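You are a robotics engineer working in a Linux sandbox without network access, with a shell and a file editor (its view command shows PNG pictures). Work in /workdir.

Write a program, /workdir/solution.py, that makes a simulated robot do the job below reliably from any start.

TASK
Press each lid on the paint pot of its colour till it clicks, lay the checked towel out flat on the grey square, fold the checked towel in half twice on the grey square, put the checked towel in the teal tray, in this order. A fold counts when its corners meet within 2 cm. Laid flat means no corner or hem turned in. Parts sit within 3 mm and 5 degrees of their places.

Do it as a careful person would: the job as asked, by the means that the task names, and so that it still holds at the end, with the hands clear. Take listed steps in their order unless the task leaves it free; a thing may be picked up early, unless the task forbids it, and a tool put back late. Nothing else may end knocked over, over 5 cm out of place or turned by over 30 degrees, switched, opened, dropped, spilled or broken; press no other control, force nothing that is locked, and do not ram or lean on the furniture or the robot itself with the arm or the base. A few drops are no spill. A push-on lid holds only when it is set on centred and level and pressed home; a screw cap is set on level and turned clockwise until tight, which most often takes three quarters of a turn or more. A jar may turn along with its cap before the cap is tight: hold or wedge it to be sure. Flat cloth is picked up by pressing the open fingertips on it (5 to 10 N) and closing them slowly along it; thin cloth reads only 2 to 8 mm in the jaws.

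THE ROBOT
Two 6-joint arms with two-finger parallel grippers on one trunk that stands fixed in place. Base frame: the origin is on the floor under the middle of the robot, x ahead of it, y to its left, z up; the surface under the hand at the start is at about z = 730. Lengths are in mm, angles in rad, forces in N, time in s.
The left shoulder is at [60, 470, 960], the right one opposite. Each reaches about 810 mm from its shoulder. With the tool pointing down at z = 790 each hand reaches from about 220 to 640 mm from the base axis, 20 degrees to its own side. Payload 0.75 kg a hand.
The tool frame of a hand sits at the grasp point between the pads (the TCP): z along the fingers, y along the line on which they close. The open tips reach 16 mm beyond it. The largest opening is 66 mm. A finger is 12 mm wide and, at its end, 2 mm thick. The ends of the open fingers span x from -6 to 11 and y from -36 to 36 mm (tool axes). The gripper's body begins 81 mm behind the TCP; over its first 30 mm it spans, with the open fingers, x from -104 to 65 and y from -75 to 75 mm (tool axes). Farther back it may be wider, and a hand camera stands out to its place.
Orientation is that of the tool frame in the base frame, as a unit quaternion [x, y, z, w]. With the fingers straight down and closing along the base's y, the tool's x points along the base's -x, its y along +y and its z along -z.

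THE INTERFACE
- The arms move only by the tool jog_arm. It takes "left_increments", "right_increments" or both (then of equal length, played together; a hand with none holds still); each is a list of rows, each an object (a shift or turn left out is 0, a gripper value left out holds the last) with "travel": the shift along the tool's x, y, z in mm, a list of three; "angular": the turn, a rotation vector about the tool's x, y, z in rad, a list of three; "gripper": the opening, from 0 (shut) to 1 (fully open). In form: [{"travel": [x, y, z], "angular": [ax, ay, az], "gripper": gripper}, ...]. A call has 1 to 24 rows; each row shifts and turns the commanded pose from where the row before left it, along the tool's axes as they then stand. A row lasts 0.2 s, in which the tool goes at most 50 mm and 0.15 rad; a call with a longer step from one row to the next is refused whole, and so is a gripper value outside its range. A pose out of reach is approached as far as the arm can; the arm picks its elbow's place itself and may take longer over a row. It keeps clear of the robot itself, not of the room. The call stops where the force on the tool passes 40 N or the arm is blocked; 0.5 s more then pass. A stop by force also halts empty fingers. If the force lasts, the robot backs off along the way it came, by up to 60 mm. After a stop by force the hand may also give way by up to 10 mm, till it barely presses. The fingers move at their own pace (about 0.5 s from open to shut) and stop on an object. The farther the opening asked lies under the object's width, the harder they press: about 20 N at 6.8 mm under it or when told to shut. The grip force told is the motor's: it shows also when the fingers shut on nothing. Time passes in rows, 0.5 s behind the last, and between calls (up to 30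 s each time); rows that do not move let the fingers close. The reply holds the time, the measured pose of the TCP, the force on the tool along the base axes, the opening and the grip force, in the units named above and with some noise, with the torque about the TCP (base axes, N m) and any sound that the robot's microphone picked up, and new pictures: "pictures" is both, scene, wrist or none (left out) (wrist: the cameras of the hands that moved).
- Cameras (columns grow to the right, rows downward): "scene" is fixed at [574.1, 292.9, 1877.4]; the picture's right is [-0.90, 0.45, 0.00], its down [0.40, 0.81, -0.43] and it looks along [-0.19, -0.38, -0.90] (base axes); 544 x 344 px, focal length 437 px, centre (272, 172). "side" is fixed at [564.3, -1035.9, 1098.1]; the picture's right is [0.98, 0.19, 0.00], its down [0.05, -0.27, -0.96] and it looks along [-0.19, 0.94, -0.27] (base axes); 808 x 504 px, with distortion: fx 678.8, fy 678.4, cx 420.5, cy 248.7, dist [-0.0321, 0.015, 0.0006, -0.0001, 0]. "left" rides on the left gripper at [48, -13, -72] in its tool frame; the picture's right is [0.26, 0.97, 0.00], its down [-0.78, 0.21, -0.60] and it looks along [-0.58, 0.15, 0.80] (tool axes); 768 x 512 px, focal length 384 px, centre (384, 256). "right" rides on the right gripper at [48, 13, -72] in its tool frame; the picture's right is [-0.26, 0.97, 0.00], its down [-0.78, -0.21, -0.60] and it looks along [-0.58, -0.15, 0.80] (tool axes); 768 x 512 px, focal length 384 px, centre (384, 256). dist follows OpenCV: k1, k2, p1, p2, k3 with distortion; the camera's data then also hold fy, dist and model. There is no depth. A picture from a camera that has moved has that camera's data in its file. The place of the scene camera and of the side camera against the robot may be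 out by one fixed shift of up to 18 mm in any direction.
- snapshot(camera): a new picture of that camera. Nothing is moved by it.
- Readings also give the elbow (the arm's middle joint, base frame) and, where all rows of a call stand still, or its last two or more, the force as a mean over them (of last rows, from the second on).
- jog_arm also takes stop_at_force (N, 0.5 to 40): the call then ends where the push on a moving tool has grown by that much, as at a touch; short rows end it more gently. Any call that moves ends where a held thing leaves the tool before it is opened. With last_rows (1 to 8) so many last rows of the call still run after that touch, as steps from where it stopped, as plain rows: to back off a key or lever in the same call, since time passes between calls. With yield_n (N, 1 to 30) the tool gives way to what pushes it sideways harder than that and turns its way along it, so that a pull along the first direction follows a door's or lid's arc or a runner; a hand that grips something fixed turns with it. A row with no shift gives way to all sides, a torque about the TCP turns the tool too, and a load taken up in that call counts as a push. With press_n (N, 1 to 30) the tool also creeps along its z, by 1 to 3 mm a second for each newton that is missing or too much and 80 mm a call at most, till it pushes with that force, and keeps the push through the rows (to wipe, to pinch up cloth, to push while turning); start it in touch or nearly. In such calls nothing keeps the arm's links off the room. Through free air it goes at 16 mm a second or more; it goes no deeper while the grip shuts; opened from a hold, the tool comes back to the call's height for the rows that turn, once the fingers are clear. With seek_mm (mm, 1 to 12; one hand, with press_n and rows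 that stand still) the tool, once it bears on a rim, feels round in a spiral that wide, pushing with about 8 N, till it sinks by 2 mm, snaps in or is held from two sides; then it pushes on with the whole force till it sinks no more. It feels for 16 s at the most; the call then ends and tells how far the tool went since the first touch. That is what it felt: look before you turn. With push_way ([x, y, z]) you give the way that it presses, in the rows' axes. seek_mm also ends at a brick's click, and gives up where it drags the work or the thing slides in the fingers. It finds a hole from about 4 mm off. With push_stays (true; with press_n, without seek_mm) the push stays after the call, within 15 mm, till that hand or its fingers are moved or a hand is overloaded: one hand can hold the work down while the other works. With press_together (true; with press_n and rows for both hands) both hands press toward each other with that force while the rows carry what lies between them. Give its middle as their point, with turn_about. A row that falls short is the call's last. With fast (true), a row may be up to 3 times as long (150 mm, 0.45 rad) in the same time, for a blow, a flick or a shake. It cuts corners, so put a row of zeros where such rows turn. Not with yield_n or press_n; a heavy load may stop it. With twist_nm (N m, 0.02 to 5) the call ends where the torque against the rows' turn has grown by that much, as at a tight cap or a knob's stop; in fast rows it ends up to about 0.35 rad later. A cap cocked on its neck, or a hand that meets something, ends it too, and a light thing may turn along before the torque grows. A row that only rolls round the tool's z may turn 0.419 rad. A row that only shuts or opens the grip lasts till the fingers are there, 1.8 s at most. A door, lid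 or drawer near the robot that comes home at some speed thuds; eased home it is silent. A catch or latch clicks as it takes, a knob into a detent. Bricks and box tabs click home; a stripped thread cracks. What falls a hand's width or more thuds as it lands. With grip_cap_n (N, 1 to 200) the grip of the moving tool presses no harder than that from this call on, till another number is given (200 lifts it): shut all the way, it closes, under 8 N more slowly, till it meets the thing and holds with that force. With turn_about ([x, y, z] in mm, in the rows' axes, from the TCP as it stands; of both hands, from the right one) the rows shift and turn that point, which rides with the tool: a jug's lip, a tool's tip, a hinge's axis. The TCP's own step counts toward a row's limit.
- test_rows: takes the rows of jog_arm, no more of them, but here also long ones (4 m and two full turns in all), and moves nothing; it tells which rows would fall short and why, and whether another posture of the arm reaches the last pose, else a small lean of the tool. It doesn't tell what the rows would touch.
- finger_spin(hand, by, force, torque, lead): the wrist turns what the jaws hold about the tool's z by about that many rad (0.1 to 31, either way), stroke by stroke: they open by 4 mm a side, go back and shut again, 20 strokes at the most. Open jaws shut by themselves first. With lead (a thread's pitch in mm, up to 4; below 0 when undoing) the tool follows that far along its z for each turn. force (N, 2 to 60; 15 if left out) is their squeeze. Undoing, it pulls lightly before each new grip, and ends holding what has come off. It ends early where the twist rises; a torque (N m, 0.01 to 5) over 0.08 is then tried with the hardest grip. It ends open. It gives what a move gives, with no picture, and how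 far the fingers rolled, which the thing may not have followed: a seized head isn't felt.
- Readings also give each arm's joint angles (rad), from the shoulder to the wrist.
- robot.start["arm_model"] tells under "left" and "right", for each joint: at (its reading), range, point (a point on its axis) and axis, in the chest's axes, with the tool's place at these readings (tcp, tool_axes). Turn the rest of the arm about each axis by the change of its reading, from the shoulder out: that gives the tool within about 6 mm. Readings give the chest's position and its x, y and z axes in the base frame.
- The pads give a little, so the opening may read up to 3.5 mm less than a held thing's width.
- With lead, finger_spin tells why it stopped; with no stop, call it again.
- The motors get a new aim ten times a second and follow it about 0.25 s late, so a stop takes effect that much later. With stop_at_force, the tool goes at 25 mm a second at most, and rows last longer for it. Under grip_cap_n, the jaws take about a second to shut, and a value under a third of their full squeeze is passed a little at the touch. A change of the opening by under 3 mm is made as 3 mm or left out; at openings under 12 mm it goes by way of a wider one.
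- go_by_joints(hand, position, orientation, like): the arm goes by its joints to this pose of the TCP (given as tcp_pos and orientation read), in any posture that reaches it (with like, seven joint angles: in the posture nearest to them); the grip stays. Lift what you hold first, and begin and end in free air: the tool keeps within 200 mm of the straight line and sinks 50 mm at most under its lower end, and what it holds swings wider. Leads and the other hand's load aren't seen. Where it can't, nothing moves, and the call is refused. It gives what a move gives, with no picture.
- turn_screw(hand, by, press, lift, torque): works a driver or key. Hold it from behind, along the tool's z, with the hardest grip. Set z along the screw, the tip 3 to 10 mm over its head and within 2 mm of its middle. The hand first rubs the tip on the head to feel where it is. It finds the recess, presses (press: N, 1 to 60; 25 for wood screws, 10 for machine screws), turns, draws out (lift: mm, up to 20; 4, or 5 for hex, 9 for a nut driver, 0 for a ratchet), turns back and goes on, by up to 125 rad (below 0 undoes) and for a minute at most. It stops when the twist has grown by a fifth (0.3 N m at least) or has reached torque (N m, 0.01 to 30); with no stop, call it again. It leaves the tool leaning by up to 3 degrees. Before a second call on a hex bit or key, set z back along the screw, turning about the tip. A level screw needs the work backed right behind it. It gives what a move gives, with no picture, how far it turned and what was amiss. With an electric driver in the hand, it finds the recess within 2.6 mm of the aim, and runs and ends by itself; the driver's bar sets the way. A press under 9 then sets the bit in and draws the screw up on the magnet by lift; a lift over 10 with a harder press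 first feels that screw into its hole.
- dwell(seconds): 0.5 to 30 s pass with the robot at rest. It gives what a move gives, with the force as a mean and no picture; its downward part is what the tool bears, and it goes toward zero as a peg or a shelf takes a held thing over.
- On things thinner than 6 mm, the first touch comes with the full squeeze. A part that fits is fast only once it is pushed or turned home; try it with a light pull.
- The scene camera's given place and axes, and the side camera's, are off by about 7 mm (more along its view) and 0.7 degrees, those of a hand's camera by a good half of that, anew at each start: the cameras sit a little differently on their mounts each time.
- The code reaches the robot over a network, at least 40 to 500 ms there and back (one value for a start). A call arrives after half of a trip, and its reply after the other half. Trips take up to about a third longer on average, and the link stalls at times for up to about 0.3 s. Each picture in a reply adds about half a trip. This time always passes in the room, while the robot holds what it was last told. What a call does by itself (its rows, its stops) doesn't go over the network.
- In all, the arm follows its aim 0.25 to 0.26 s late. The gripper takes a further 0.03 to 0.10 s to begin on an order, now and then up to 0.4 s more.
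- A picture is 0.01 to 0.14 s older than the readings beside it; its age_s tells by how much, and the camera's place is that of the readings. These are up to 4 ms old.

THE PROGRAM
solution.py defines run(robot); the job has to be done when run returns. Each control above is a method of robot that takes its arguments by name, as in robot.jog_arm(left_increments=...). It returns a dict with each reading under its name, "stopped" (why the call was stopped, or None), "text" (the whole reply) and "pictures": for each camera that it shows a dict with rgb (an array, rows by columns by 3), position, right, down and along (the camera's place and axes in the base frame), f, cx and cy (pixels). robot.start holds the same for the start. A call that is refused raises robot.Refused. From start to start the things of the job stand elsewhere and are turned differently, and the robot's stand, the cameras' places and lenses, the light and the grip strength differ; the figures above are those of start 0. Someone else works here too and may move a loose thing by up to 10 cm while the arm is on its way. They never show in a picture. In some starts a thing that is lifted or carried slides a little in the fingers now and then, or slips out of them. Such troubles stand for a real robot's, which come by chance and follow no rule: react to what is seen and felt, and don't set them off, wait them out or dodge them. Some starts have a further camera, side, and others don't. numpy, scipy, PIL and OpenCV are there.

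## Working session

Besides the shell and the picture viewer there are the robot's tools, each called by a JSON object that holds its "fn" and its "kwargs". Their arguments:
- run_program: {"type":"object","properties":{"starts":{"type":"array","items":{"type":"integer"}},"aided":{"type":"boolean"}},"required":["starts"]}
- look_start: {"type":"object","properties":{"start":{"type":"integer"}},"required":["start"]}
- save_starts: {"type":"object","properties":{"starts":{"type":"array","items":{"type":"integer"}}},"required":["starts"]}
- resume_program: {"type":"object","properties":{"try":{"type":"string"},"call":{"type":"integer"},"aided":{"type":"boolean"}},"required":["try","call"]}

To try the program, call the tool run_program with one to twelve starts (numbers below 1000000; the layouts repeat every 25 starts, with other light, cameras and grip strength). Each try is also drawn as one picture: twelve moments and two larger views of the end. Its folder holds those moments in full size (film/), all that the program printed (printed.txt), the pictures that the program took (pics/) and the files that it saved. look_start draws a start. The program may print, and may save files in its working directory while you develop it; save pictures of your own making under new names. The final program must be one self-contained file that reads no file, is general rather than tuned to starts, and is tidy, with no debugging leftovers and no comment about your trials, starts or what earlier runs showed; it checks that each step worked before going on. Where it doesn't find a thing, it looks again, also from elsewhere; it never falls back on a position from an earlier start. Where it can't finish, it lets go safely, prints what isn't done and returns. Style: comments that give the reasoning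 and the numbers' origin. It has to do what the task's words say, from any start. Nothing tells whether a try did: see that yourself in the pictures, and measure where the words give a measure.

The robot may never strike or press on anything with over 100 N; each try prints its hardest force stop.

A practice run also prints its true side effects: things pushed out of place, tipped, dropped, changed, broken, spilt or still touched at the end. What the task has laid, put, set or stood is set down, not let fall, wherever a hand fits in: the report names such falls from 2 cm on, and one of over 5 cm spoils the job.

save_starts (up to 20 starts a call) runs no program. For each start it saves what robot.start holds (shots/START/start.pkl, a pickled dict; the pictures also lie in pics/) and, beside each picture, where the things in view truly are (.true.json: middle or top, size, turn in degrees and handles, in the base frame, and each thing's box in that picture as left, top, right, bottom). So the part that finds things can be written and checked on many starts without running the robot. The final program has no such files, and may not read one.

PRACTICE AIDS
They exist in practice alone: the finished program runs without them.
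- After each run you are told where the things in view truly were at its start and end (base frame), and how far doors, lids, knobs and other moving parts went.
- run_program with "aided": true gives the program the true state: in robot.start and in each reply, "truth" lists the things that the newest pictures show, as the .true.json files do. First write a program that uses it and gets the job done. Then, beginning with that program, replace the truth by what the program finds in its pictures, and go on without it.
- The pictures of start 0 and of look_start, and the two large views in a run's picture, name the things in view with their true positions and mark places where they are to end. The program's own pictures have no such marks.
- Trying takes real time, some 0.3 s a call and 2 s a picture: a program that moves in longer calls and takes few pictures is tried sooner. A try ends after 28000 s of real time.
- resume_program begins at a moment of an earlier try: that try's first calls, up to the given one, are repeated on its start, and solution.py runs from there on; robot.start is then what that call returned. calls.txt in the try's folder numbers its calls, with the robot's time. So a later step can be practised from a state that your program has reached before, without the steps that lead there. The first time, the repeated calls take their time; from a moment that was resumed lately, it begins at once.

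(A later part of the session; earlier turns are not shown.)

View /workdir/tmp/m.png

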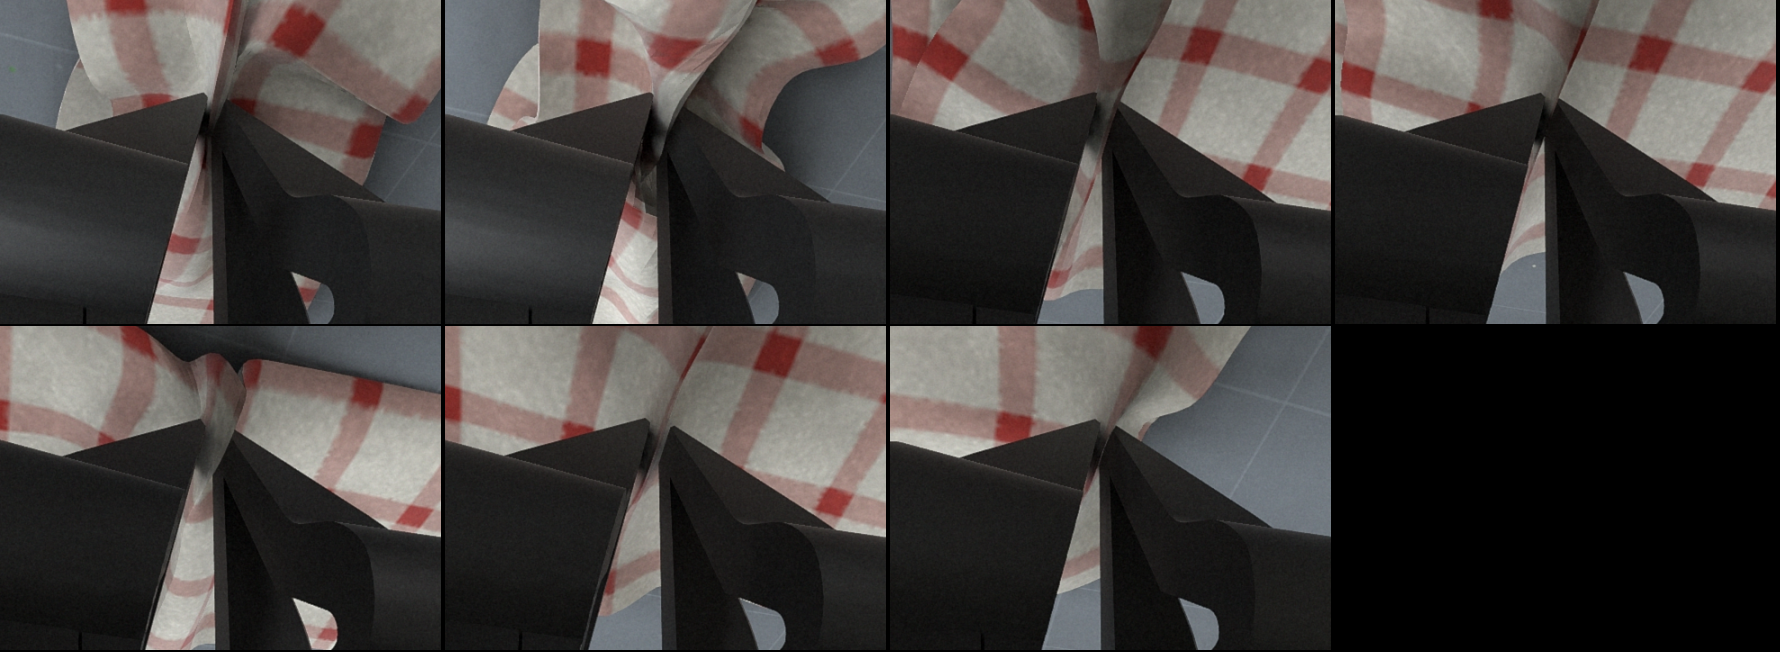

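```bash
cd /workdir && wc -l src/*.py dev/*.py && cat src/a_head.py src/b_arm.py
```

```text
   159 src/a_head.py
   348 src/b_arm.py
   169 src/c_square.py
   100 src/d_lidsee.py
   211 src/e_lids.py
   188 src/f_clothsee.py
    25 src/f_tray.py
   161 src/g_towel.py
   253 src/h_job.py
    54 dev/devlog.py
    22 dev/e1.py
     2 dev/e10.py
     8 dev/e11.py
    34 dev/e12.py
    25 dev/e13.py
    29 dev/e14.py
    34 dev/e15.py
    11 dev/e16.py
    32 dev/e17.py
    16 dev/e18.py
    35 dev/e19.py
    19 dev/e2.py
    38 dev/e20.py
    29 dev/e21.py
    39 dev/e22.py
    10 dev/e23.py
    21 dev/e24.py
     7 dev/e25.py
     7 dev/e26.py
    16 dev/e27.py
    14 dev/e28.py
    10 dev/e29.py
    32 dev/e3.py
    17 dev/e30.py
    20 dev/e4.py
    14 dev/e5.py
    10 dev/e6.py
    52 dev/e7.py
    13 dev/e8.py
    51 dev/e9.py
    60 dev/grid0.py
    67 dev/lib0.py
    89 dev/lib1.py
    15 dev/show.py
    55 dev/tools.py
    31 dev/tw.py
  2652 total
"""Lids onto the paint pots; towel laid flat, folded twice and put in the tray.

Lengths are in mm and angles in degrees unless a name says otherwise. A hand's
pose is the point between its fingertips and the tool's axes, both as they
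truly are: each arm is first calibrated on the grid of the grey square.
"""
from collections import namedtuple
from functools import cached_property
from itertools import permutations

import cv2
import numpy as np
from scipy import ndimage
from scipy.optimize import least_squares
from scipy.spatial.transform import Rotation

TABLE = 730.0
UP = np.array([0.0, 0.0, 1.0])
TIP = 16.0  # the fingertips lie this far beyond the TCP
OPEN = 66.0  # the widest opening

# Sizes of the things, measured in the pictures.
SQUARE = np.array([500.0, 560.0])  # the grey square, along x and y
GRID = 50.0  # the pitch of its grid ...
GRID_START = np.array([35.0, 40.0])  # ... and its first lines, from the near right corner


class Unfinished(Exception):
    """A step cannot be completed."""


# ---------------------------------------------------------------- geometry

def vec(*values):
    return np.array(values, float)


def at(xy, z):
    return vec(xy[0], xy[1], z)


def norm(v):
    return float(np.linalg.norm(v))


def unit(v):
    return np.asarray(v, float) / max(norm(v), 1e-9)


def across(v):
    """The plane vector v turned a quarter turn to the left."""
    return vec(-v[1], v[0])


def bearing(v):
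    return float(np.degrees(np.arctan2(v[1], v[0])))


def heading(angle):
    return vec(np.cos(np.radians(angle)), np.sin(np.radians(angle)))


def wrap(value, period=360.0):
    return (value + period / 2) % period - period / 2


def turn(rotvec):
    return Rotation.from_rotvec(rotvec).as_matrix()


def rotvec(matrix):
    return Rotation.from_matrix(matrix).as_rotvec()


def tool(yaw, lean=0.0, towards=None):
    """Tool axes with the hand camera facing yaw and the tips swung out by lean.

    The tips swing towards yaw unless told otherwise, which keeps both at one height.
    """
    axis = -across(heading(yaw if towards is None else towards))
    return (turn(at(axis, 0) * np.radians(lean)) @ turn(UP * np.radians(yaw))
            @ np.diag([-1.0, 1.0, -1.0]))


def tilt_and_yaw(axes):
    """Tool axes split into a turn about a level axis (x and y, rad) and the yaw of the upright hand."""
    axis = np.cross(-UP, axes[:, 2])
    tilt = unit(axis) * np.arctan2(norm(axis), -axes[2, 2])
    return tilt[:2], bearing(-(turn(-tilt) @ axes)[:2, 0])


def white_of(pixels):
    """The colour of white under this light: the mean of the brighter, nearly grey pixels."""
    pixels = pixels.reshape(-1, 3)
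    level = pixels.mean(1)
    greyish = (np.ptp(pixels, axis=1) < 0.22 * level) & (pixels.max(1) < 252)
    if greyish.sum() < 50:
        return np.full(3, 200.0)
    pixels, level = pixels[greyish], level[greyish]
    return pixels[level >= np.percentile(level, 70)].mean(0)


class View:
    """A picture with its camera's pose."""

    def __init__(self, picture):
        self.rgb = np.asarray(picture["rgb"])
        self.f = float(picture["f"])
        self.centre = vec(picture["cx"], picture["cy"]) - 0.5  # pixel middles are whole numbers here
        self.position = np.array(picture["position"], float)
        self.axes = np.column_stack([picture["right"], picture["down"], picture["along"]]).astype(float)
        self.free = np.ones(self.rgb.shape[:2], bool)  # pixels that the robot does not hide
        self.white = white_of(self.rgb[::4, ::4].astype(np.float32))
        self.classes = None  # what it shows of the towel, once worked out

    def project(self, points):
        local = (np.asarray(points, float) - self.position) @ self.axes
        return local[..., :2] / np.maximum(local[..., 2:], 1e-3) * self.f + self.centre

    def hide(self, hulls):
        """Mark what lies behind the convex hulls of these sets of points as not seen."""
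        hidden = np.zeros(self.free.shape, np.uint8)
        for hull in hulls:
            local = (hull - self.position) @ self.axes
            edges = np.concatenate([local + (other - local) * t for other in local for t in np.linspace(0, 1, 9)])
            edges = edges[edges[:, 2] > 4]  # the part in front of the lens
            if len(edges):
                outline = edges[:, :2] / edges[:, 2:] * self.f + self.centre
                cv2.fillConvexPoly(hidden, cv2.convexHull(outline.astype(np.int32)), 1)
        self.free &= hidden == 0

    def rays(self, pixels):
        plane = (np.asarray(pixels, float) - self.centre) / self.f
        return np.concatenate([plane, np.ones_like(plane[..., :1])], -1) @ self.axes.T

    def on_plane(self, pixels, z):
        rays = self.rays(pixels)
        return self.position[:2] + rays[..., :2] * (z - self.position[2]) / np.minimum(rays[..., 2:], -1e-3)

    def pixels(self):
        rows, cols = np.indices(self.rgb.shape[:2])
        return np.dstack([cols, rows])

    @staticmethod
    def cells(low, high, cell, z):
        """Points of the plane z between two corners, indexed [x, y]."""
        x, y = np.meshgrid(np.arange(low[0], high[0], cell), np.arange(low[1], high[1], cell), indexing="ij")
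        return np.dstack([x, y, np.full_like(x, z)])

    def sample(self, image, points):
        """An image of this view's size at the pixels of points; 0 outside."""
        uv = np.clip(self.project(points), -9, 9999).astype(np.float32)
        return cv2.remap(np.asarray(image, np.float32), uv if uv.ndim == 3 else uv[None], None, cv2.INTER_LINEAR)

    def from_above(self, low, high, cell=1.0, z=TABLE):
        """The plane z between two corners, and which of its cells are seen."""
        points = self.cells(low, high, cell, z)
        return self.sample(self.rgb, points), self.sample(self.free, points) > 0.99

# ---------------------------------------------------------------- the arms

JOINTS = [0, 1, 3, 4, 5, 6]  # the third of the seven readings belongs to no joint
# How far off the calibration's unknowns are likely to be: six joint zeros, the
# hand camera's turn and shift on its mount, and the shift of the whole arm.
SPREAD = np.r_[np.radians([1.5, 0.5, 0.6, 3, 2.5, 3]), np.radians([0.4] * 3), [4.0] * 3, 15, 15, 1.5]
# How far each joint trails its command, measured by stepping it to and fro.
FRICTION = np.radians([0.1, 0.3, 0.38, 0.15, 0.18, 0.1])
# From shoulder to wrist the links are 606 mm long. Short of 580 the elbow keeps
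# enough bend to be steered, and short of 550 enough for fine work.
STRETCH, EASY_STRETCH = 580.0, 550.0
ROLL = 160.0  # the hand turns half a turn either way from the arm's bearing; this leaves a margin


class Arm:
    """One arm's kinematics, and the errors that lie between its readings and the truth."""

    def __init__(self, name, start):
        model = start["arm_model"][name]
        chest = np.array(start["chest position"], float)
        self.name = name
        self.axis = np.array([unit(model["axis"][j]) for j in JOINTS])
        self.point = np.array([model["point"][j] for j in JOINTS]) + chest
        self.zero = np.array([model["at"][j] for j in JOINTS])
        self.range = np.array([model["range"][j] for j in JOINTS])
        self.tcp = np.array(model["tcp"]) + chest
        self.axes = Rotation.from_matrix(model["tool_axes"]).as_matrix()
        self.shoulder = self.point[1]
        self.error = np.zeros(len(SPREAD))
        self.sightings = []
        self.lead = np.zeros(6)  # by how much each joint's command is ahead of the joint
        self.update(start)

    def update(self, reply):
        self.read_tcp = np.array(reply[self.name + "_tcp_pos"], float)
        self.read_axes = Rotation.from_quat(reply[self.name + "_orientation"]).as_matrix()
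        self.joints = np.array(reply[self.name + "_joint angles"], float)[JOINTS]
        self.elbow = np.array(reply[self.name + "_elbow"], float)
        self.width = reply[self.name + "_gripper_width"]
        self.squeeze = reply[self.name + "_grip_force"]
        self.force = np.array(reply[self.name + "_ft_force"], float)

    def forward(self, joints):
        """The TCP, the tool's axes and the Jacobian at these joint angles."""
        spin, shift, axes, points = np.eye(3), np.zeros(3), [], []
        steps = turn(self.axis * (joints - self.zero)[:, None])
        for axis, point, step in zip(self.axis, self.point, steps):
            axes.append(spin @ axis)
            points.append(spin @ point + shift)
            shift = shift + spin @ (point - step @ point)
            spin = spin @ step
        tcp = spin @ self.tcp + shift
        return tcp, spin @ self.axes, np.vstack([np.cross(axes, tcp - np.array(points)).T, np.transpose(axes)])

    def inverse(self, tcp, axes):
        """Joint angles for a pose, elbow up, or None where it is out of reach."""
        way = tcp - 200 * axes[:, 2] - self.shoulder  # the wrist lies 200 mm behind the TCP
        waist = np.arctan2(way[1], way[0])
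        roll = np.radians(wrap(bearing(axes[:2, 1]) - 90 - np.degrees(waist)))
        joints = vec(waist * self.axis[0, 2], 0.4, 1.7, 0, 1.0, roll * -self.axis[0, 2])
        weight = np.repeat([1.0, 200.0], 3)
        for _ in range(40):
            here, here_axes, jacobian = self.forward(joints)
            miss = np.r_[tcp - here, rotvec(axes @ here_axes.T)] * weight
            if norm(miss) < 0.02:
                inside = np.all((joints > self.range[:, 0]) & (joints < self.range[:, 1]))
                return joints if inside else None
            jacobian = jacobian * weight[:, None]
            step = np.linalg.solve(jacobian.T @ jacobian + 4 * np.eye(6), jacobian.T @ miss)
            joints = joints + step * min(1.0, 0.4 / np.abs(step).max())
        return None

    def correction(self, joints, error=None):
        """The turn and shift that take a read pose to the true one at these joint angles."""
        error = self.error if error is None else error
        tcp, axes, _ = self.forward(joints)
        true_tcp, true_axes, _ = self.forward(joints + error[:6])
        spin = true_axes @ axes.T
        return spin, true_tcp + error[12:] - spin @ tcp

    def pose(self):
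        spin, shift = self.correction(self.joints)
        axes = spin @ self.read_axes
        return spin @ self.read_tcp + shift + TIP * axes[:, 2], axes

    @property
    def tip(self):
        return self.pose()[0]

    def as_read(self, tip, axes):
        """What TCP and axes will read when the hand truly has this pose."""
        tcp = tip - TIP * axes[:, 2]
        joints = self.inverse(tcp - self.error[12:], axes)
        spin, shift = self.correction(self.joints if joints is None else joints - self.error[:6])
        return spin.T @ (tcp - shift), spin.T @ axes

    def with_lead(self, poses):
        """The commands for a run of read poses: each joint is led by its friction, the way it is to go."""
        commands, last = [], None
        for tcp, axes in poses:
            joints = self.inverse(tcp, axes)
            if joints is not None:
                # The shoulder's friction grows with its load, and so with the reach.
                friction = FRICTION + np.eye(6)[1] * np.radians(0.0017) * norm((tcp - self.shoulder)[:2])
                if last is not None:
                    # A very small turn takes up only part of the lead, so that it cannot overshoot by much.
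                    self.lead = np.clip(self.lead + 4 * (joints - last), -friction, friction)
                last = joints
            twist = self.forward(self.joints if last is None else last)[2] @ self.lead
            commands.append((tcp + twist[:3], turn(twist[3:]) @ axes))
        return commands

    def stretch(self, tip, axes):
        return norm(tip - (200 + TIP) * axes[:, 2] - self.shoulder)

    def lean_for(self, tip, stretch=STRETCH):
        """The least lean with which the arm reaches tip."""
        needed = [self.stretch(tip, tool(self.bearing(tip), lean)) for lean in range(71)]
        return next((lean for lean, s in enumerate(needed) if s < stretch), int(np.argmin(needed)))

    def eased(self, tcp, axes, stretch):
        """The pose leaned about the fingertips until it needs no more than this stretch: a straight elbow locks."""
        tip = tcp + TIP * axes[:, 2]
        outward = turn(at(-across(heading(self.bearing(tip))), 0) * np.radians(0.25))
        while stretch < self.stretch(tip, axes) > self.stretch(tip, outward @ axes):
            axes = outward @ axes
        return tip - TIP * axes[:, 2], axes

    def bearing(self, point):
        return bearing(np.asarray(point)[:2] - self.shoulder[:2])

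    def reaching(self, tip, yaw=None):
        """A pose at tip, as upright as the reach allows and as near to yaw as the wrist's stops do."""
        towards = self.bearing(tip)
        roll = 0.0 if yaw is None else np.clip(wrap(yaw - towards), -ROLL, ROLL)
        return tip, tool(towards + roll, self.lean_for(tip), towards)

    def ends(self, start, end):
        """Two poses as position, tilt and yaw (rad), the yaw going the long way if the wrist's stop is in the short."""
        (tilt, yaw), (end_tilt, end_yaw) = tilt_and_yaw(start[1]), tilt_and_yaw(end[1])
        change, swing = wrap(end_yaw - yaw), self.bearing(end[0]) - self.bearing(start[0])
        if abs(change - swing) > 15:
            change = wrap(end_yaw - self.bearing(end[0])) - wrap(yaw - self.bearing(start[0])) + swing
        return np.r_[start[0], tilt, np.radians(yaw)], np.r_[end[0], end_tilt, np.radians(yaw + change)]

    def camera(self, reading, error=None):
        """The hand camera's true position and axes, from the readings that came with a picture."""
        error = self.error if error is None else error
        joints, hand_axes, position, axes = reading
        spin, shift = self.correction(joints, error)
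        return (spin @ (position + hand_axes @ error[9:12]) + shift,
                spin @ turn(hand_axes @ error[6:9]) @ axes)

    def hulls(self):
        """Sets of points whose convex hulls cover the fingers, the hand and the forearm."""
        tip, axes = self.pose()
        fingers = [[(x, side * (self.width / 2 + y), z - TIP) for z, xs, ys in FINGER for x in xs for y in ys]
                   for side in (-1, 1)]
        ball = 55 * np.vstack([np.eye(3), -np.eye(3)])
        forearm = np.vstack([tip - (200 + TIP) * axes[:, 2] + ball, self.elbow + ball])
        return [tip + np.array(points) @ axes.T for points in fingers + [HULL]] + [forearm]

    def view(self, picture, other):
        """A hand camera's picture with its true pose, and its fingers and the other arm masked out."""
        view = View(picture)
        view.reading = (self.joints, self.read_axes, view.position, view.axes)
        view.position, view.axes = self.camera(view.reading)
        view.tip, view.hand_axes = self.pose()
        view.hide(self.hulls()[:2] + other.hulls())
        return view

    def calibrate(self, reading=None, position=None, axes=None):
        """Refit the errors, with one more sighting of where the camera truly was."""
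        if reading is not None:
            self.sightings.append((reading, position, axes))

        def misses(scaled):
            out = [scaled]
            for reading, position, axes in self.sightings:
                model_position, model_axes = self.camera(reading, scaled * SPREAD)
                # The grid gives the camera to about 0.5 mm and 0.1 degrees.
                out += [(model_position - position) / 0.5, np.degrees(rotvec(model_axes @ axes.T)) / 0.1]
            return np.concatenate(out)

        self.error = least_squares(misses, self.error / SPREAD, loss="soft_l1", f_scale=3.0).x * SPREAD


# The fingers widen from the tips to their roots: tool z, then the spans in x and y.
FINGER = [(17.5, (-7.5, 9), (-1.5, 4)), (-45, (-34, 36), (-1.5, 24)), (-80, (-34, 36), (-1.5, 40))]

# The hand's outermost points in tool axes, from the fingertips: the box on its
# bracket, the finger rail, the camera and the wrist.
HULL = np.array([(x, side * y, z) for side in (-1, 1) for xs, y, zs in (
    ((-110, -65), 25, (-100, -151)), ((-22, 22), 75, (-97, -127)), ((65,), 30, (-78, -104)),
    ((-35, 35), 35, (-160, -230))) for x in xs for z in zs])
# The room: the wall and its sill in x from the square's corner; the robot's own bench.
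WALL, SILL, SILL_Z = 515.0, 462.0, 900.0
BENCH_X, BENCH_Z = 178.0, 832.0
OVER_ALL = 850.0  # fingertips at this height clear everything on the counter


class Rig:
    """Both arms, moved by their true poses."""

    def __init__(self, robot):
        self.robot = robot
        self.left, self.right = Arm("left", robot.start), Arm("right", robot.start)
        self.corner = None  # the grey square's near right corner
        self.scene_corner = None  # the same, as the scene camera has it
        self.snaps = 0  # how many have been heard

    def jog(self, rows, **options):
        """Play rows, given for each arm, in calls of at most 24."""
        count = max(len(r) for r in rows.values())
        for first in range(0, count, 24):
            reply = self.robot.jog_arm(
                **{arm.name + "_increments": r[first:first + 24] for arm, r in rows.items()}, **options)
            self.left.update(reply)
            self.right.update(reply)
            self.snaps += any(line.startswith("heard") and ("snap" in line or "click" in line)
                              for line in reply["text"].splitlines())
            trace(self, rows, reply, options)
            if reply["stopped"]:
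                for arm in rows:  # a stop sets the command to where the hand is
                    arm.lead = np.zeros(6)
                break
        return reply

    def move(self, paths, step=45.0, width=None, rest=0, **options):
        """Take each arm through its poses, starting from where it is read to be.

        The arms pass their n-th poses together; step is the most that a row of 0.2 s goes.
        """
        paths = {arm: path if isinstance(path, list) else [path] for arm, path in paths.items()}
        legs = [dict(zip(paths, goals)) for goals in zip(*paths.values())]
        poses = {arm: [(arm.read_tcp, arm.read_axes)] for arm in paths}
        for leg in legs:
            self.extend(poses, {arm: arm.as_read(*goal) for arm, goal in leg.items()}, step, 0.13, STRETCH + 12)
        if len(legs) > 1 and any(arm.inverse(*pose) is None for arm in poses for pose in poses[arm]):
            # Rows are relative, so one that falls short would shift all later legs: start each afresh.
            for leg in legs:
                reply = self.move(leg, step, width, rest * (leg is legs[-1]), **options)
                if reply["stopped"]:
                    break
            return reply
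        led = {arm: arm.with_lead(poses[arm]) for arm in paths}
        commands = {arm: led[arm][:1] for arm in paths}
        for goals in list(zip(*led.values()))[1:]:
            self.extend(commands, dict(zip(led, goals)), 49.9, 0.145, np.inf)  # the limits of a row
        rows = {arm: [{"travel": (axes.T @ (next_tcp - tcp)).tolist(), "angular": rotvec(axes.T @ next_axes).tolist()}
                      for (tcp, axes), (next_tcp, next_axes) in zip(path, path[1:])] + [{} for _ in range(rest)]
                for arm, path in commands.items()}
        if width is not None:
            for arm_rows in rows.values():
                arm_rows[0]["gripper"] = width / OPEN
        return self.jog(rows, **options)

    @staticmethod
    def extend(paths, goals, step, radians, stretch):
        """Continue each arm's list of poses to its goal, all in the same number of even steps."""
        ends = {arm: arm.ends(path[-1], goals[arm]) for arm, path in paths.items()}
        count = int(max(np.ceil(max(norm((end - start)[:3]) / step, norm((end - start)[3:]) / radians, 0.5))
                        for start, end in ends.values()))
        while True:
            more = {arm: [arm.eased(x[:3], turn(at(x[3:5], 0)) @ tool(np.degrees(x[5])), stretch)
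                          for x in np.linspace(start, end, count + 1)] for arm, (start, end) in ends.items()}
            if count > 200 or all(norm(rotvec(a[1].T @ b[1])) <= radians
                                  for path in more.values() for a, b in zip(path, path[1:])):
                break
            count += 1
        for arm, path in more.items():
            paths[arm] += path[1:]

    def settle(self, poses, within=2.0, degrees=1.0, tries=5, **options):
        """Joint friction leaves a hand some mm short: ask for the rest until it is there."""
        for attempt in range(tries + 1):
            off = {}
            for arm, (tip, axes) in poses.items():
                here, here_axes = arm.pose()
                if norm(tip - here) > within or np.degrees(norm(rotvec(axes @ here_axes.T))) > degrees:
                    off[arm] = (tip, axes)
            if not off or attempt == tries:
                return not off
            self.move(off, step=20.0, **options)

    def room(self, arm, tip, axes):
        """By how many mm a pose is clear of the furniture and of the arm's own limits."""
        tcp = tip - TIP * axes[:, 2]
        joints = arm.inverse(tcp, axes)
        if joints is None:
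            return -100.0
        x, _, z = (tip + HULL @ axes.T).T
        ahead = self.corner[0] + np.where(z > SILL_Z - 20, SILL, WALL) - x
        behind = np.maximum(x - BENCH_X, z - BENCH_Z) + 8  # the robot keeps off its bench by itself
        stops = np.minimum(joints - arm.range[:, 0], arm.range[:, 1] - joints)
        return min(ahead.min(), behind.min(), z.min() - 755,  # the tray's rim
                   600 - arm.stretch(tip, axes),
                   2 * np.degrees(stops.min()), np.degrees(abs(joints[4])))  # a straight wrist cannot be steered

    def best_axes(self, arm, tip, options):
        """Of (cost, axes) options the cheapest that has room at tip and on the last 45 mm before it."""
        best, least = None, np.inf
        for cost, axes in sorted(options, key=lambda option: option[0]):
            if cost < least:
                room = min(self.room(arm, tip - back * axes[:, 2], axes) for back in (0, 45))
                cost += 6 * max(0.0, 14 - room) + 30 * max(0.0, 5 - room)
                cost += max(0.0, arm.stretch(tip, axes) - EASY_STRETCH)
                if cost < least:
                    best, least = axes, cost
        return best

    def level(self, arm, tip, yaw):
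        """The most upright pose at tip with both fingertips at one height."""
        return tip, self.best_axes(arm, tip, [(abs(lean), tool(yaw, lean)) for lean in range(-45, 46, 3)])

    def press(self, arm, rows, force, **options):
        """Play rows while pushing straight down."""
        return self.jog({arm: rows}, press_n=force, push_way=(arm.pose()[1].T @ -UP).tolist(), **options)

    def travel(self, arm, tip, axes, height=OVER_ALL, **options):
        """Go to a pose over the top of things, turning the hand only well away from sill and bench."""
        def stage(point):
            return vec(np.clip(point[0], 270, self.corner[0] + 300), point[1], max(point[2], height))

        here, here_axes = arm.pose()
        path = [(here - np.clip(height - here[2], 0, 45) * here_axes[:, 2], here_axes), (stage(here), here_axes),
                (stage(tip), axes), (tip, axes)]
        path = [pose for pose, before in zip(path, [(here, here_axes)] + path)
                if norm(pose[0] - before[0]) > 1 or pose[1] is not before[1]]
        return self.move({arm: path}, **options)

    def grip(self, arms, *widths, **options):
        return self.jog({arm: [{"gripper": w / OPEN} for w in widths] for arm in arms}, **options)

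    def look(self, arm):
        """A picture from a hand at rest."""
        reply = self.jog({arm: [{}]}, pictures="wrist")
        return arm.view(reply["pictures"][arm.name], self.right if arm is self.left else self.left)

    def overview(self):
        """A picture from the scene camera, shifted to agree with the arms and with these masked out."""
        view = View(self.robot.snapshot(camera="scene")["pictures"]["scene"])
        if self.scene_corner is not None:
            view.position += at(self.corner - self.scene_corner, 0)
            view.hide(self.left.hulls() + self.right.hulls())
        return view
```

```bash
cd /workdir && cat src/f_clothsee.py src/g_towel.py
```

```text
# ---------------------------------------------------------------- seeing the towel

TOWEL = vec(275.0, 395.0)
CLOTH_Z = TABLE + 2  # the top of one layer
CELL = 1.5  # of the towel's map


def stripes_in(rgb, white):
    """The towel's red checks: more red than green, but as much blue as green, unlike wood or paint."""
    red, green, blue = np.moveaxis(np.log((rgb + 2) / white), -1, 0)
    return (red - green > 0.1) & (abs(green - blue) < 0.3 * (red - green) + 0.06) & (red > -1.5)


def disc(radius):
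    size = 2 * int(round(radius / CELL)) + 1
    return cv2.getStructuringElement(cv2.MORPH_ELLIPSE, (size, size))


def morph(mask, operation, radius):
    return cv2.morphologyEx(mask.astype(np.uint8), operation, disc(radius)) > 0


Tip = namedtuple("Tip", "point inward angle")  # a convex corner of the outline


class Outline:
    """The towel's outline on the counter: what is cloth in all the views that show it."""

    def __init__(self, views, corner):
        self.low, high = corner + (-70, -470), corner + SQUARE + (15, 15)
        self.cells = View.cells(self.low, high, CELL, CLOTH_Z)
        place = self.cells[..., :2] - corner
        self.on_square = np.all((place > 5) & (place < SQUARE - 5), 2)
        self.seen, self.stripes, bare = (np.zeros(self.on_square.shape, bool) for _ in range(3))
        self.views = views
        for view in views:
            view.classes = view.classes or self.classify(view)
            cloth, stripes, seen = view.classes
            self.seen |= seen
            self.stripes |= stripes
            bare |= seen & ~cloth
        labels, count = ndimage.label(morph(self.seen & ~bare, cv2.MORPH_OPEN, 3))
        red = np.bincount(labels[self.stripes], minlength=count + 2)[1:]
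        self.found = red.max() * CELL ** 2 > 300
        self.mask = ndimage.binary_fill_holes(labels == 1 + red.argmax()) & self.found
        self.area = self.mask.sum() * CELL ** 2
        self.points = self.cells[self.mask][:, :2]
        self.edge = self.trace_edge() if self.found else np.zeros((0, 2))

    def classify(self, view):
        """Which cells a view shows as cloth, as stripe, and at all.

        The towel's white is warmer than the square's grey by 0.2 in log(red / blue), in
        shadow too. From the white counter it hardly differs: there the stripes must tell.
        """
        rgb = view.sample(cv2.GaussianBlur(view.rgb.astype(np.float32), (0, 0), 0.7), self.cells) + 2
        rays = self.cells - view.position
        seen = (view.sample(view.free, self.cells) > 0.99) & (-rays[..., 2] > 0.5 * np.linalg.norm(rays, axis=2))
        stripes = morph(stripes_in(rgb, view.white) & seen, cv2.MORPH_OPEN, 1.5)
        checks = morph(stripes, cv2.MORPH_CLOSE, 24)
        between = checks & ~morph(stripes, cv2.MORPH_DILATE, 3) & seen
        if between.sum() < 30:
            return stripes, stripes, seen
        warmth, level = np.log(rgb[..., 0] / rgb[..., 2]), rgb[..., 0]
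        warm = (warmth > np.median(warmth[between]) - 0.1) & (level > 0.3 * np.median(level[between]))
        near = morph(checks, cv2.MORPH_DILATE, 45)
        return np.where(self.on_square, warm & near, morph(checks, cv2.MORPH_DILATE, 5)) & seen, stripes, seen

    def trace_edge(self):
        """The outline as points 1 mm apart, anticlockwise."""
        contours, _ = cv2.findContours(self.mask.astype(np.uint8), cv2.RETR_EXTERNAL, cv2.CHAIN_APPROX_NONE)
        edge = self.low + CELL * max(contours, key=len)[:, 0, ::-1]
        edge = ndimage.gaussian_filter1d(edge, 1.5, axis=0, mode="wrap")
        length = np.r_[0, np.cumsum(np.linalg.norm(np.diff(edge, axis=0), axis=1))]
        edge = np.column_stack([np.interp(np.arange(0, length[-1]), length, edge[:, k]) for k in (0, 1)])
        return edge if cv2.contourArea(edge.astype(np.float32), True) > 0 else edge[::-1]

    def value(self, image, points):
        index = np.round((np.asarray(points)[..., :2] - self.low) / CELL).astype(int)
        index = np.clip(index, 0, np.array(image.shape) - 1)
        return image[index[..., 0], index[..., 1]]

    def beyond(self, ignore):
        """A point just past the longest stretch where the towel runs out of the views, or None.

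        Stretches near the points to ignore are left out.
        """
        unseen = morph(~self.seen, cv2.MORPH_OPEN, 3)
        border = self.mask & morph(unseen, cv2.MORPH_DILATE, 7)
        for point in ignore:
            border &= np.linalg.norm(self.cells[..., :2] - point[:2], axis=2) > 150
        labels, count = ndimage.label(border)
        if not count:
            return None
        longest = labels == 1 + np.bincount(labels.ravel())[1:].argmax()
        return self.cells[morph(longest, cv2.MORPH_DILATE, 90) & unseen][:, :2].mean(0)

    def tips(self, span=35):
        """The outline's convex corners, where they are in full view."""
        if len(self.edge) < 4 * span:
            return []
        back, ahead = (np.roll(self.edge, k, 0) - self.edge for k in (span, -span))
        first = np.degrees(np.arctan2(ahead[:, 1], ahead[:, 0]))
        angle = (np.degrees(np.arctan2(back[:, 1], back[:, 0])) - first) % 360
        sharpest = (angle == ndimage.minimum_filter1d(angle, span, mode="wrap")) & (angle < 140)
        clear = morph(self.seen, cv2.MORPH_ERODE, 6)
        return [Tip(self.edge[k], heading(first[k] + angle[k] / 2), angle[k])
                for k in np.flatnonzero(sharpest) if self.value(clear, self.edge[k])]

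    @cached_property
    def weave(self):
        """For each cell the stripes' direction, taken four times so that warp and weft agree, as a complex number."""
        total = np.zeros(self.mask.shape, complex)
        for view in self.views:
            rgb = view.sample(view.rgb, self.cells) + 2
            redness = np.log(rgb[..., 0] / rgb[..., 1])
            slope = sum(k * ndimage.gaussian_filter(redness, 1.3, order=order) for k, order in ((1, (1, 0)), (1j, (0, 1))))
            total += slope ** 4 / (abs(slope) ** 2 + 1e-9) * morph(self.mask & view.classes[2], cv2.MORPH_ERODE, 4)
        total = ndimage.gaussian_filter(total, 9 / CELL)
        return total / (abs(total) + 1e-9) * self.mask

    def aligned(self, start, way, lengths, offsets):
        """How well the stripes run along way in a band to its left: 1 if they do, 0 if 22 degrees off or bare."""
        band = start + lengths[:, None, None] * way + offsets[:, None] * across(way)
        return np.clip((self.value(self.weave, band) * complex(*way) ** -4).real, 0, 1).mean(1)

    def cornerness(self, tip):
        """From 0 to 1: a true corner is square and has the stripes along both its sides; that of a fold seldom has."""
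        sides = [self.aligned(tip.point, heading(bearing(tip.inward) + side * 45), np.arange(15, 70, 5.0),
                              -side * vec(10, 20)).mean() for side in (-1, 1)]
        return np.mean(sides) * np.exp(-((tip.angle - 95) / 35) ** 2)

    def notch(self, tip, side):
        """The first hollow corner of the outline on one side of a tip, or None."""
        first = np.linalg.norm(self.edge - tip.point, axis=1).argmin()
        path = self.edge[(first + side * np.arange(220)) % len(self.edge)]
        steps = path[15:] - path[:-15]
        angles = np.degrees(np.arctan2(steps[:, 1], steps[:, 0]))
        bend = -side * wrap(angles[15:] - angles[:-15])
        return path[15 + bend.argmax()] if bend.max() > 45 else None

    def hems(self):
        """Pairs of tips that a long hem may join with nothing lying across it, as (score, first, second).

        The cloth lies to the left of the way from the first to the second. A hem is either part of the
        outline all along, or it leaves the outline at a notch and, as its stripes tell, runs on over another flap.
        """
        found = []
        for first, second in permutations(self.tips(), 2):
            length, way = norm(second.point - first.point), unit(second.point - first.point)
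            angles = wrap(bearing(first.inward) - bearing(way)), wrap(bearing(-way) - bearing(second.inward))
            if not (290 < length < TOWEL[1] + 25 and all(-5 < angle < 85 for angle in angles)):
                continue
            lengths = np.linspace(30, length - 30, 30)
            bare = ~self.value(self.mask, first.point + np.outer(lengths, way) - 22 * across(way))
            score = self.aligned(first.point, way, lengths, vec(15, 25, 35, 45)).mean() * bare.mean() ** 2
            for ear, other, side in ((first, second, 1), (second, first, -1)):
                notch = self.notch(ear, side)
                if notch is not None and unit(notch - ear.point) @ unit(other.point - ear.point) > 0.9:
                    on_top = self.aligned(notch, unit(notch - ear.point), np.arange(25, 80, 5.0), side * vec(12, 20, 28))
                    score = max(score, (0.6 + 0.3 * self.cornerness(ear)) * on_top.mean())
            found.append((score, first, second))
        return found

    def quadrangle(self):
        """Four lines fitted to the outline: their corners, and how far the outline strays from corners and lines.

        The corners run anticlockwise and begin with a long side.
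        """
        corners = cv2.boxPoints(cv2.minAreaRect(self.edge.astype(np.float32))).astype(float)
        if cv2.contourArea(corners.astype(np.float32), True) < 0:
            corners = corners[::-1]
        if norm(corners[1] - corners[0]) < norm(corners[2] - corners[1]):
            corners = np.roll(corners, 1, 0)
        sides = np.roll(corners, -1, 0) - corners
        nearest = np.argmin([(self.edge - c) @ across(unit(side)) for c, side in zip(corners, sides)], 0)
        normals, offsets, wave = [], [], 0.0
        for k, (corner, side) in enumerate(zip(corners, sides)):
            share = (self.edge - corner) @ side / (side @ side)
            points = self.edge[(nearest == k) & (abs(share - 0.5) < 0.5 - 25 / norm(side))]
            if len(points) < 10:
                return corners, np.inf, np.inf
            line = cv2.fitLine(points.astype(np.float32), cv2.DIST_L1, 0, 0.01, 0.01).ravel()
            normals.append(across(line[:2]))
            offsets.append(normals[-1] @ line[2:])
            wave = max(wave, abs(points @ normals[-1] - offsets[-1]).max())
        corners = np.array([np.linalg.lstsq([normals[k - 1], normals[k]], [offsets[k - 1], offsets[k]])[0] for k in range(4)])
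        return corners, max(np.linalg.norm(self.edge - corner, axis=1).min() for corner in corners), wave
# ---------------------------------------------------------------- handling cloth

SIGHT = unit(vec(-0.26, 0, 1.04))  # the middle of the part of the picture that the fingers leave free
JAWS = 50.0  # the opening that a pinch begins with; from under 40 the stiff cloth raises no pleat
# How far inside a corner it is pinched at the first, second and third try. Nearer to it, the tip stays bent.
DEPTHS = (44, 50, 58)


class Hands:
    """Looking at cloth, pinching it, carrying it and letting it go."""

    def __init__(self, rig):
        self.rig, self.left, self.right = rig, rig.left, rig.right
        self.twist = {}  # for each hand that holds cloth: its yaw less the bearing of the cloth that leaves it

    def spot(self, x, y, height=0.0):
        return at(self.rig.corner + (x, y), TABLE + height)

    def in_reach(self, arm, x, y, height, way, lean):
        """x and y from the square's corner, moved along way until the arm reaches them with this lean."""
        place = vec(x, y)
        while arm.lean_for(self.spot(*place, height)) > lean and norm(place - (x, y)) < 300:
            place += 5 * vec(*way)
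        return place

    def park(self, arm):
        tip = self.spot(70, 520, 270) if arm is self.left else self.spot(70, -330, 250)
        if norm(arm.tip - tip) > 30:
            self.rig.travel(arm, *arm.reaching(tip), width=OPEN)

    def view_of(self, arm, point, distance, yaw):
        """A picture with point in the free part, from as straight above as the arm reaches."""
        poses = []
        for lean in range(0, 51, 5):
            axes = tool(yaw, lean, arm.bearing(point))
            tip = at(point, TABLE) - axes @ (LENS + distance * SIGHT)
            poses.append((min(self.rig.room(arm, tip, axes), 20), -lean, tip, axes))
            if poses[-1][0] == 20:
                break
        self.rig.travel(arm, *max(poses, key=lambda pose: pose[:2])[2:], height=TABLE + 90, width=OPEN)
        return self.rig.look(arm)

    def outline(self, arm, point, yaw=0.0, distance=470, most=4):
        """Look at point, and on from there until all of the towel is seen."""
        views = []
        while point is not None and len(views) < most:
            views.append(self.view_of(arm, point, distance, yaw))
            outline = Outline(views, self.rig.corner)
            point = outline.beyond([other.tip for other in self.twist])
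        debug(outline, views)
        return outline

    def pinch(self, arm, middle, axes, way, opening=JAWS):
        """Press both fingertips on the cloth and shut them; tells whether they hold it."""
        rig = self.rig
        rig.travel(arm, at(middle, TABLE + 45), axes, height=TABLE + 90, width=opening)
        for height, step in ((15, 12), (4, 8)):
            if rig.move({arm: (at(middle, TABLE + height), axes)}, step=step, stop_at_force=16)["stopped"]:
                break
        rig.press(arm, [{}] * 4, 8)
        # With a set force the jaws close on against the friction of the counter; without, they stall.
        rig.press(arm, [{"gripper": 0.0}, {}, {}], 8, grip_cap_n=16)
        rig.move({arm: (arm.tip + 16 * UP, axes)}, step=10, width=0)
        say('PINCH', arm.name, middle - rig.corner, 'at', arm.tip[:2] - middle, arm.width, arm.squeeze)
        if self.holds(arm):
            self.twist[arm] = wrap(tilt_and_yaw(axes)[1] - way)
        return arm in self.twist

    @staticmethod
    def holds(*arms):
        return all(0.8 < arm.width < 14 and arm.squeeze > 1 for arm in arms)

    def hold_for(self, arm, outline, tip, least):
        """The hand's pose for a pinch as near to a tip of the outline as both fingers find cloth."""
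        options, middles = [], {}
        inside = morph(outline.mask, cv2.MORPH_ERODE, 5)
        depths = np.arange(least, 71, 2)[:, None]
        side = 1 if arm is self.left else -1
        for twist in side * np.arange(-45, 121, 15):  # the wrist can keep these while the cloth is carried
            yaw = bearing(tip.inward) + twist
            feet = np.array([jaw * (JAWS / 2) * across(heading(yaw)) + end * heading(yaw)
                             for jaw in (-1, 1) for end in (-3, 3)])
            fits = outline.value(inside, (tip.point + depths * tip.inward)[:, None] + feet).all(1)
            depth = depths[fits.argmax(), 0] if fits.any() else least + 8
            for lean in range(-42, 43, 7):
                axes = tool(yaw, lean)
                middles[id(axes)] = tip.point + depth * tip.inward
                options.append((depth + 40 * (not fits.any()) + 20 * abs(np.sin(np.radians(twist)))
                                + abs(twist) / 20 + abs(lean) / 2, axes))
        axes = self.rig.best_axes(arm, at(tip.point + least * tip.inward, TABLE), options)
        return middles[id(axes)], axes

    def take(self, arm, tip):
        """Look at a tip of the outline from nearby, for it may have been moved, and pinch it; deeper at each try."""
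        for least in DEPTHS:
            yaw = arm.bearing(tip.point) + np.clip(wrap(bearing(tip.inward) - arm.bearing(tip.point)), -120, 120)
            outline = self.outline(arm, tip.point + 20 * tip.inward, yaw, 260, 1)
            near = [other for other in outline.tips() if norm(other.point - tip.point) < 50]
            if not near:
                return False
            tip = min(near, key=lambda other: norm(other.point - tip.point) + other.angle / 5)
            middle, axes = self.hold_for(arm, outline, tip, least)
            say('TIP', tip.point - self.rig.corner, int(bearing(tip.inward)), 'depth', int(norm(middle - tip.point)), 'twist', int(wrap(tilt_and_yaw(axes)[1] - bearing(tip.inward))))
            if self.pinch(arm, middle, axes, bearing(tip.inward)):
                return True
        return False

    def held(self, arm, tip, way):
        """A pose at tip in which the held cloth leaves the fingers in the direction way; level if near the counter."""
        yaw = way + self.twist[arm]
        if tip[2] < TABLE + 12 and abs(wrap(yaw - arm.bearing(tip))) < ROLL:
            return self.rig.level(arm, tip, yaw)
        return arm.reaching(tip, yaw)

    def carry(self, ways, stations, gap=0.0, **options):
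        """Carry the cloth through stations (x, y, height); the second of two hands keeps gap to the left."""
        self.rig.move({arm: [self.held(arm, self.spot(x, y + k * gap, height), way) for x, y, height in stations]
                       for k, (arm, way) in enumerate(ways.items())}, **options)
        return self.holds(*ways)

    def lift(self, height):
        self.rig.move({arm: (at(arm.tip, TABLE + height), arm.pose()[1]) for arm in self.twist}, step=25)
        return self.holds(*self.twist)

    def gap(self):
        return norm(self.left.tip - self.right.tip)

    def stretch(self):
        """Draw the hands apart until the cloth between them is taut, and give the gap at which it just is."""
        arms, pulls = (self.left, self.right), []
        while self.gap() < norm(TOWEL) and self.holds(*arms) and len(pulls) < 30:
            way = unit(self.left.tip - self.right.tip)
            self.rig.move({arm: (arm.tip + side * 6 * way, arm.pose()[1]) for arm, side in zip(arms, (1, -1))}, step=6)
            pulls.append((self.right.force - self.left.force) @ way)
            if pulls[-1] > min(min(pulls) + 7, 22):  # the least pull read is the joints' friction
                break
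        say('TAUT', round(self.gap()), np.array(pulls))
        return self.gap() - 14

    def smooth_down(self, ways):
        """Open the fingers while they press, which flattens the pleat, and stroke the slack out to the corner."""
        for arm, way in reversed(ways.items()):
            stroke = {"travel": (arm.pose()[1].T @ at(-6 * heading(way), 0)).tolist()}
            self.rig.press(arm, [{}] * 3, 4)
            self.rig.press(arm, [{"gripper": JAWS / OPEN}, {}, {}] + [stroke] * 6, 4, push_stays=True)
        self.withdraw()

    def let_go(self):
        """Set down whatever is held and open the hands."""
        if not self.twist:
            return
        high = [arm for arm in self.twist if self.holds(arm) and arm.tip[2] > TABLE + 50]
        for arm in high:
            self.rig.move({arm: arm.reaching(at(arm.tip, TABLE + 35), tilt_and_yaw(arm.pose()[1])[1])}, step=25)
        self.rig.grip(self.twist, JAWS)
        self.withdraw()

    def withdraw(self):
        self.rig.move({arm: (arm.tip + 70 * UP, arm.pose()[1]) for arm in self.twist}, step=20)
        self.twist = {}
```

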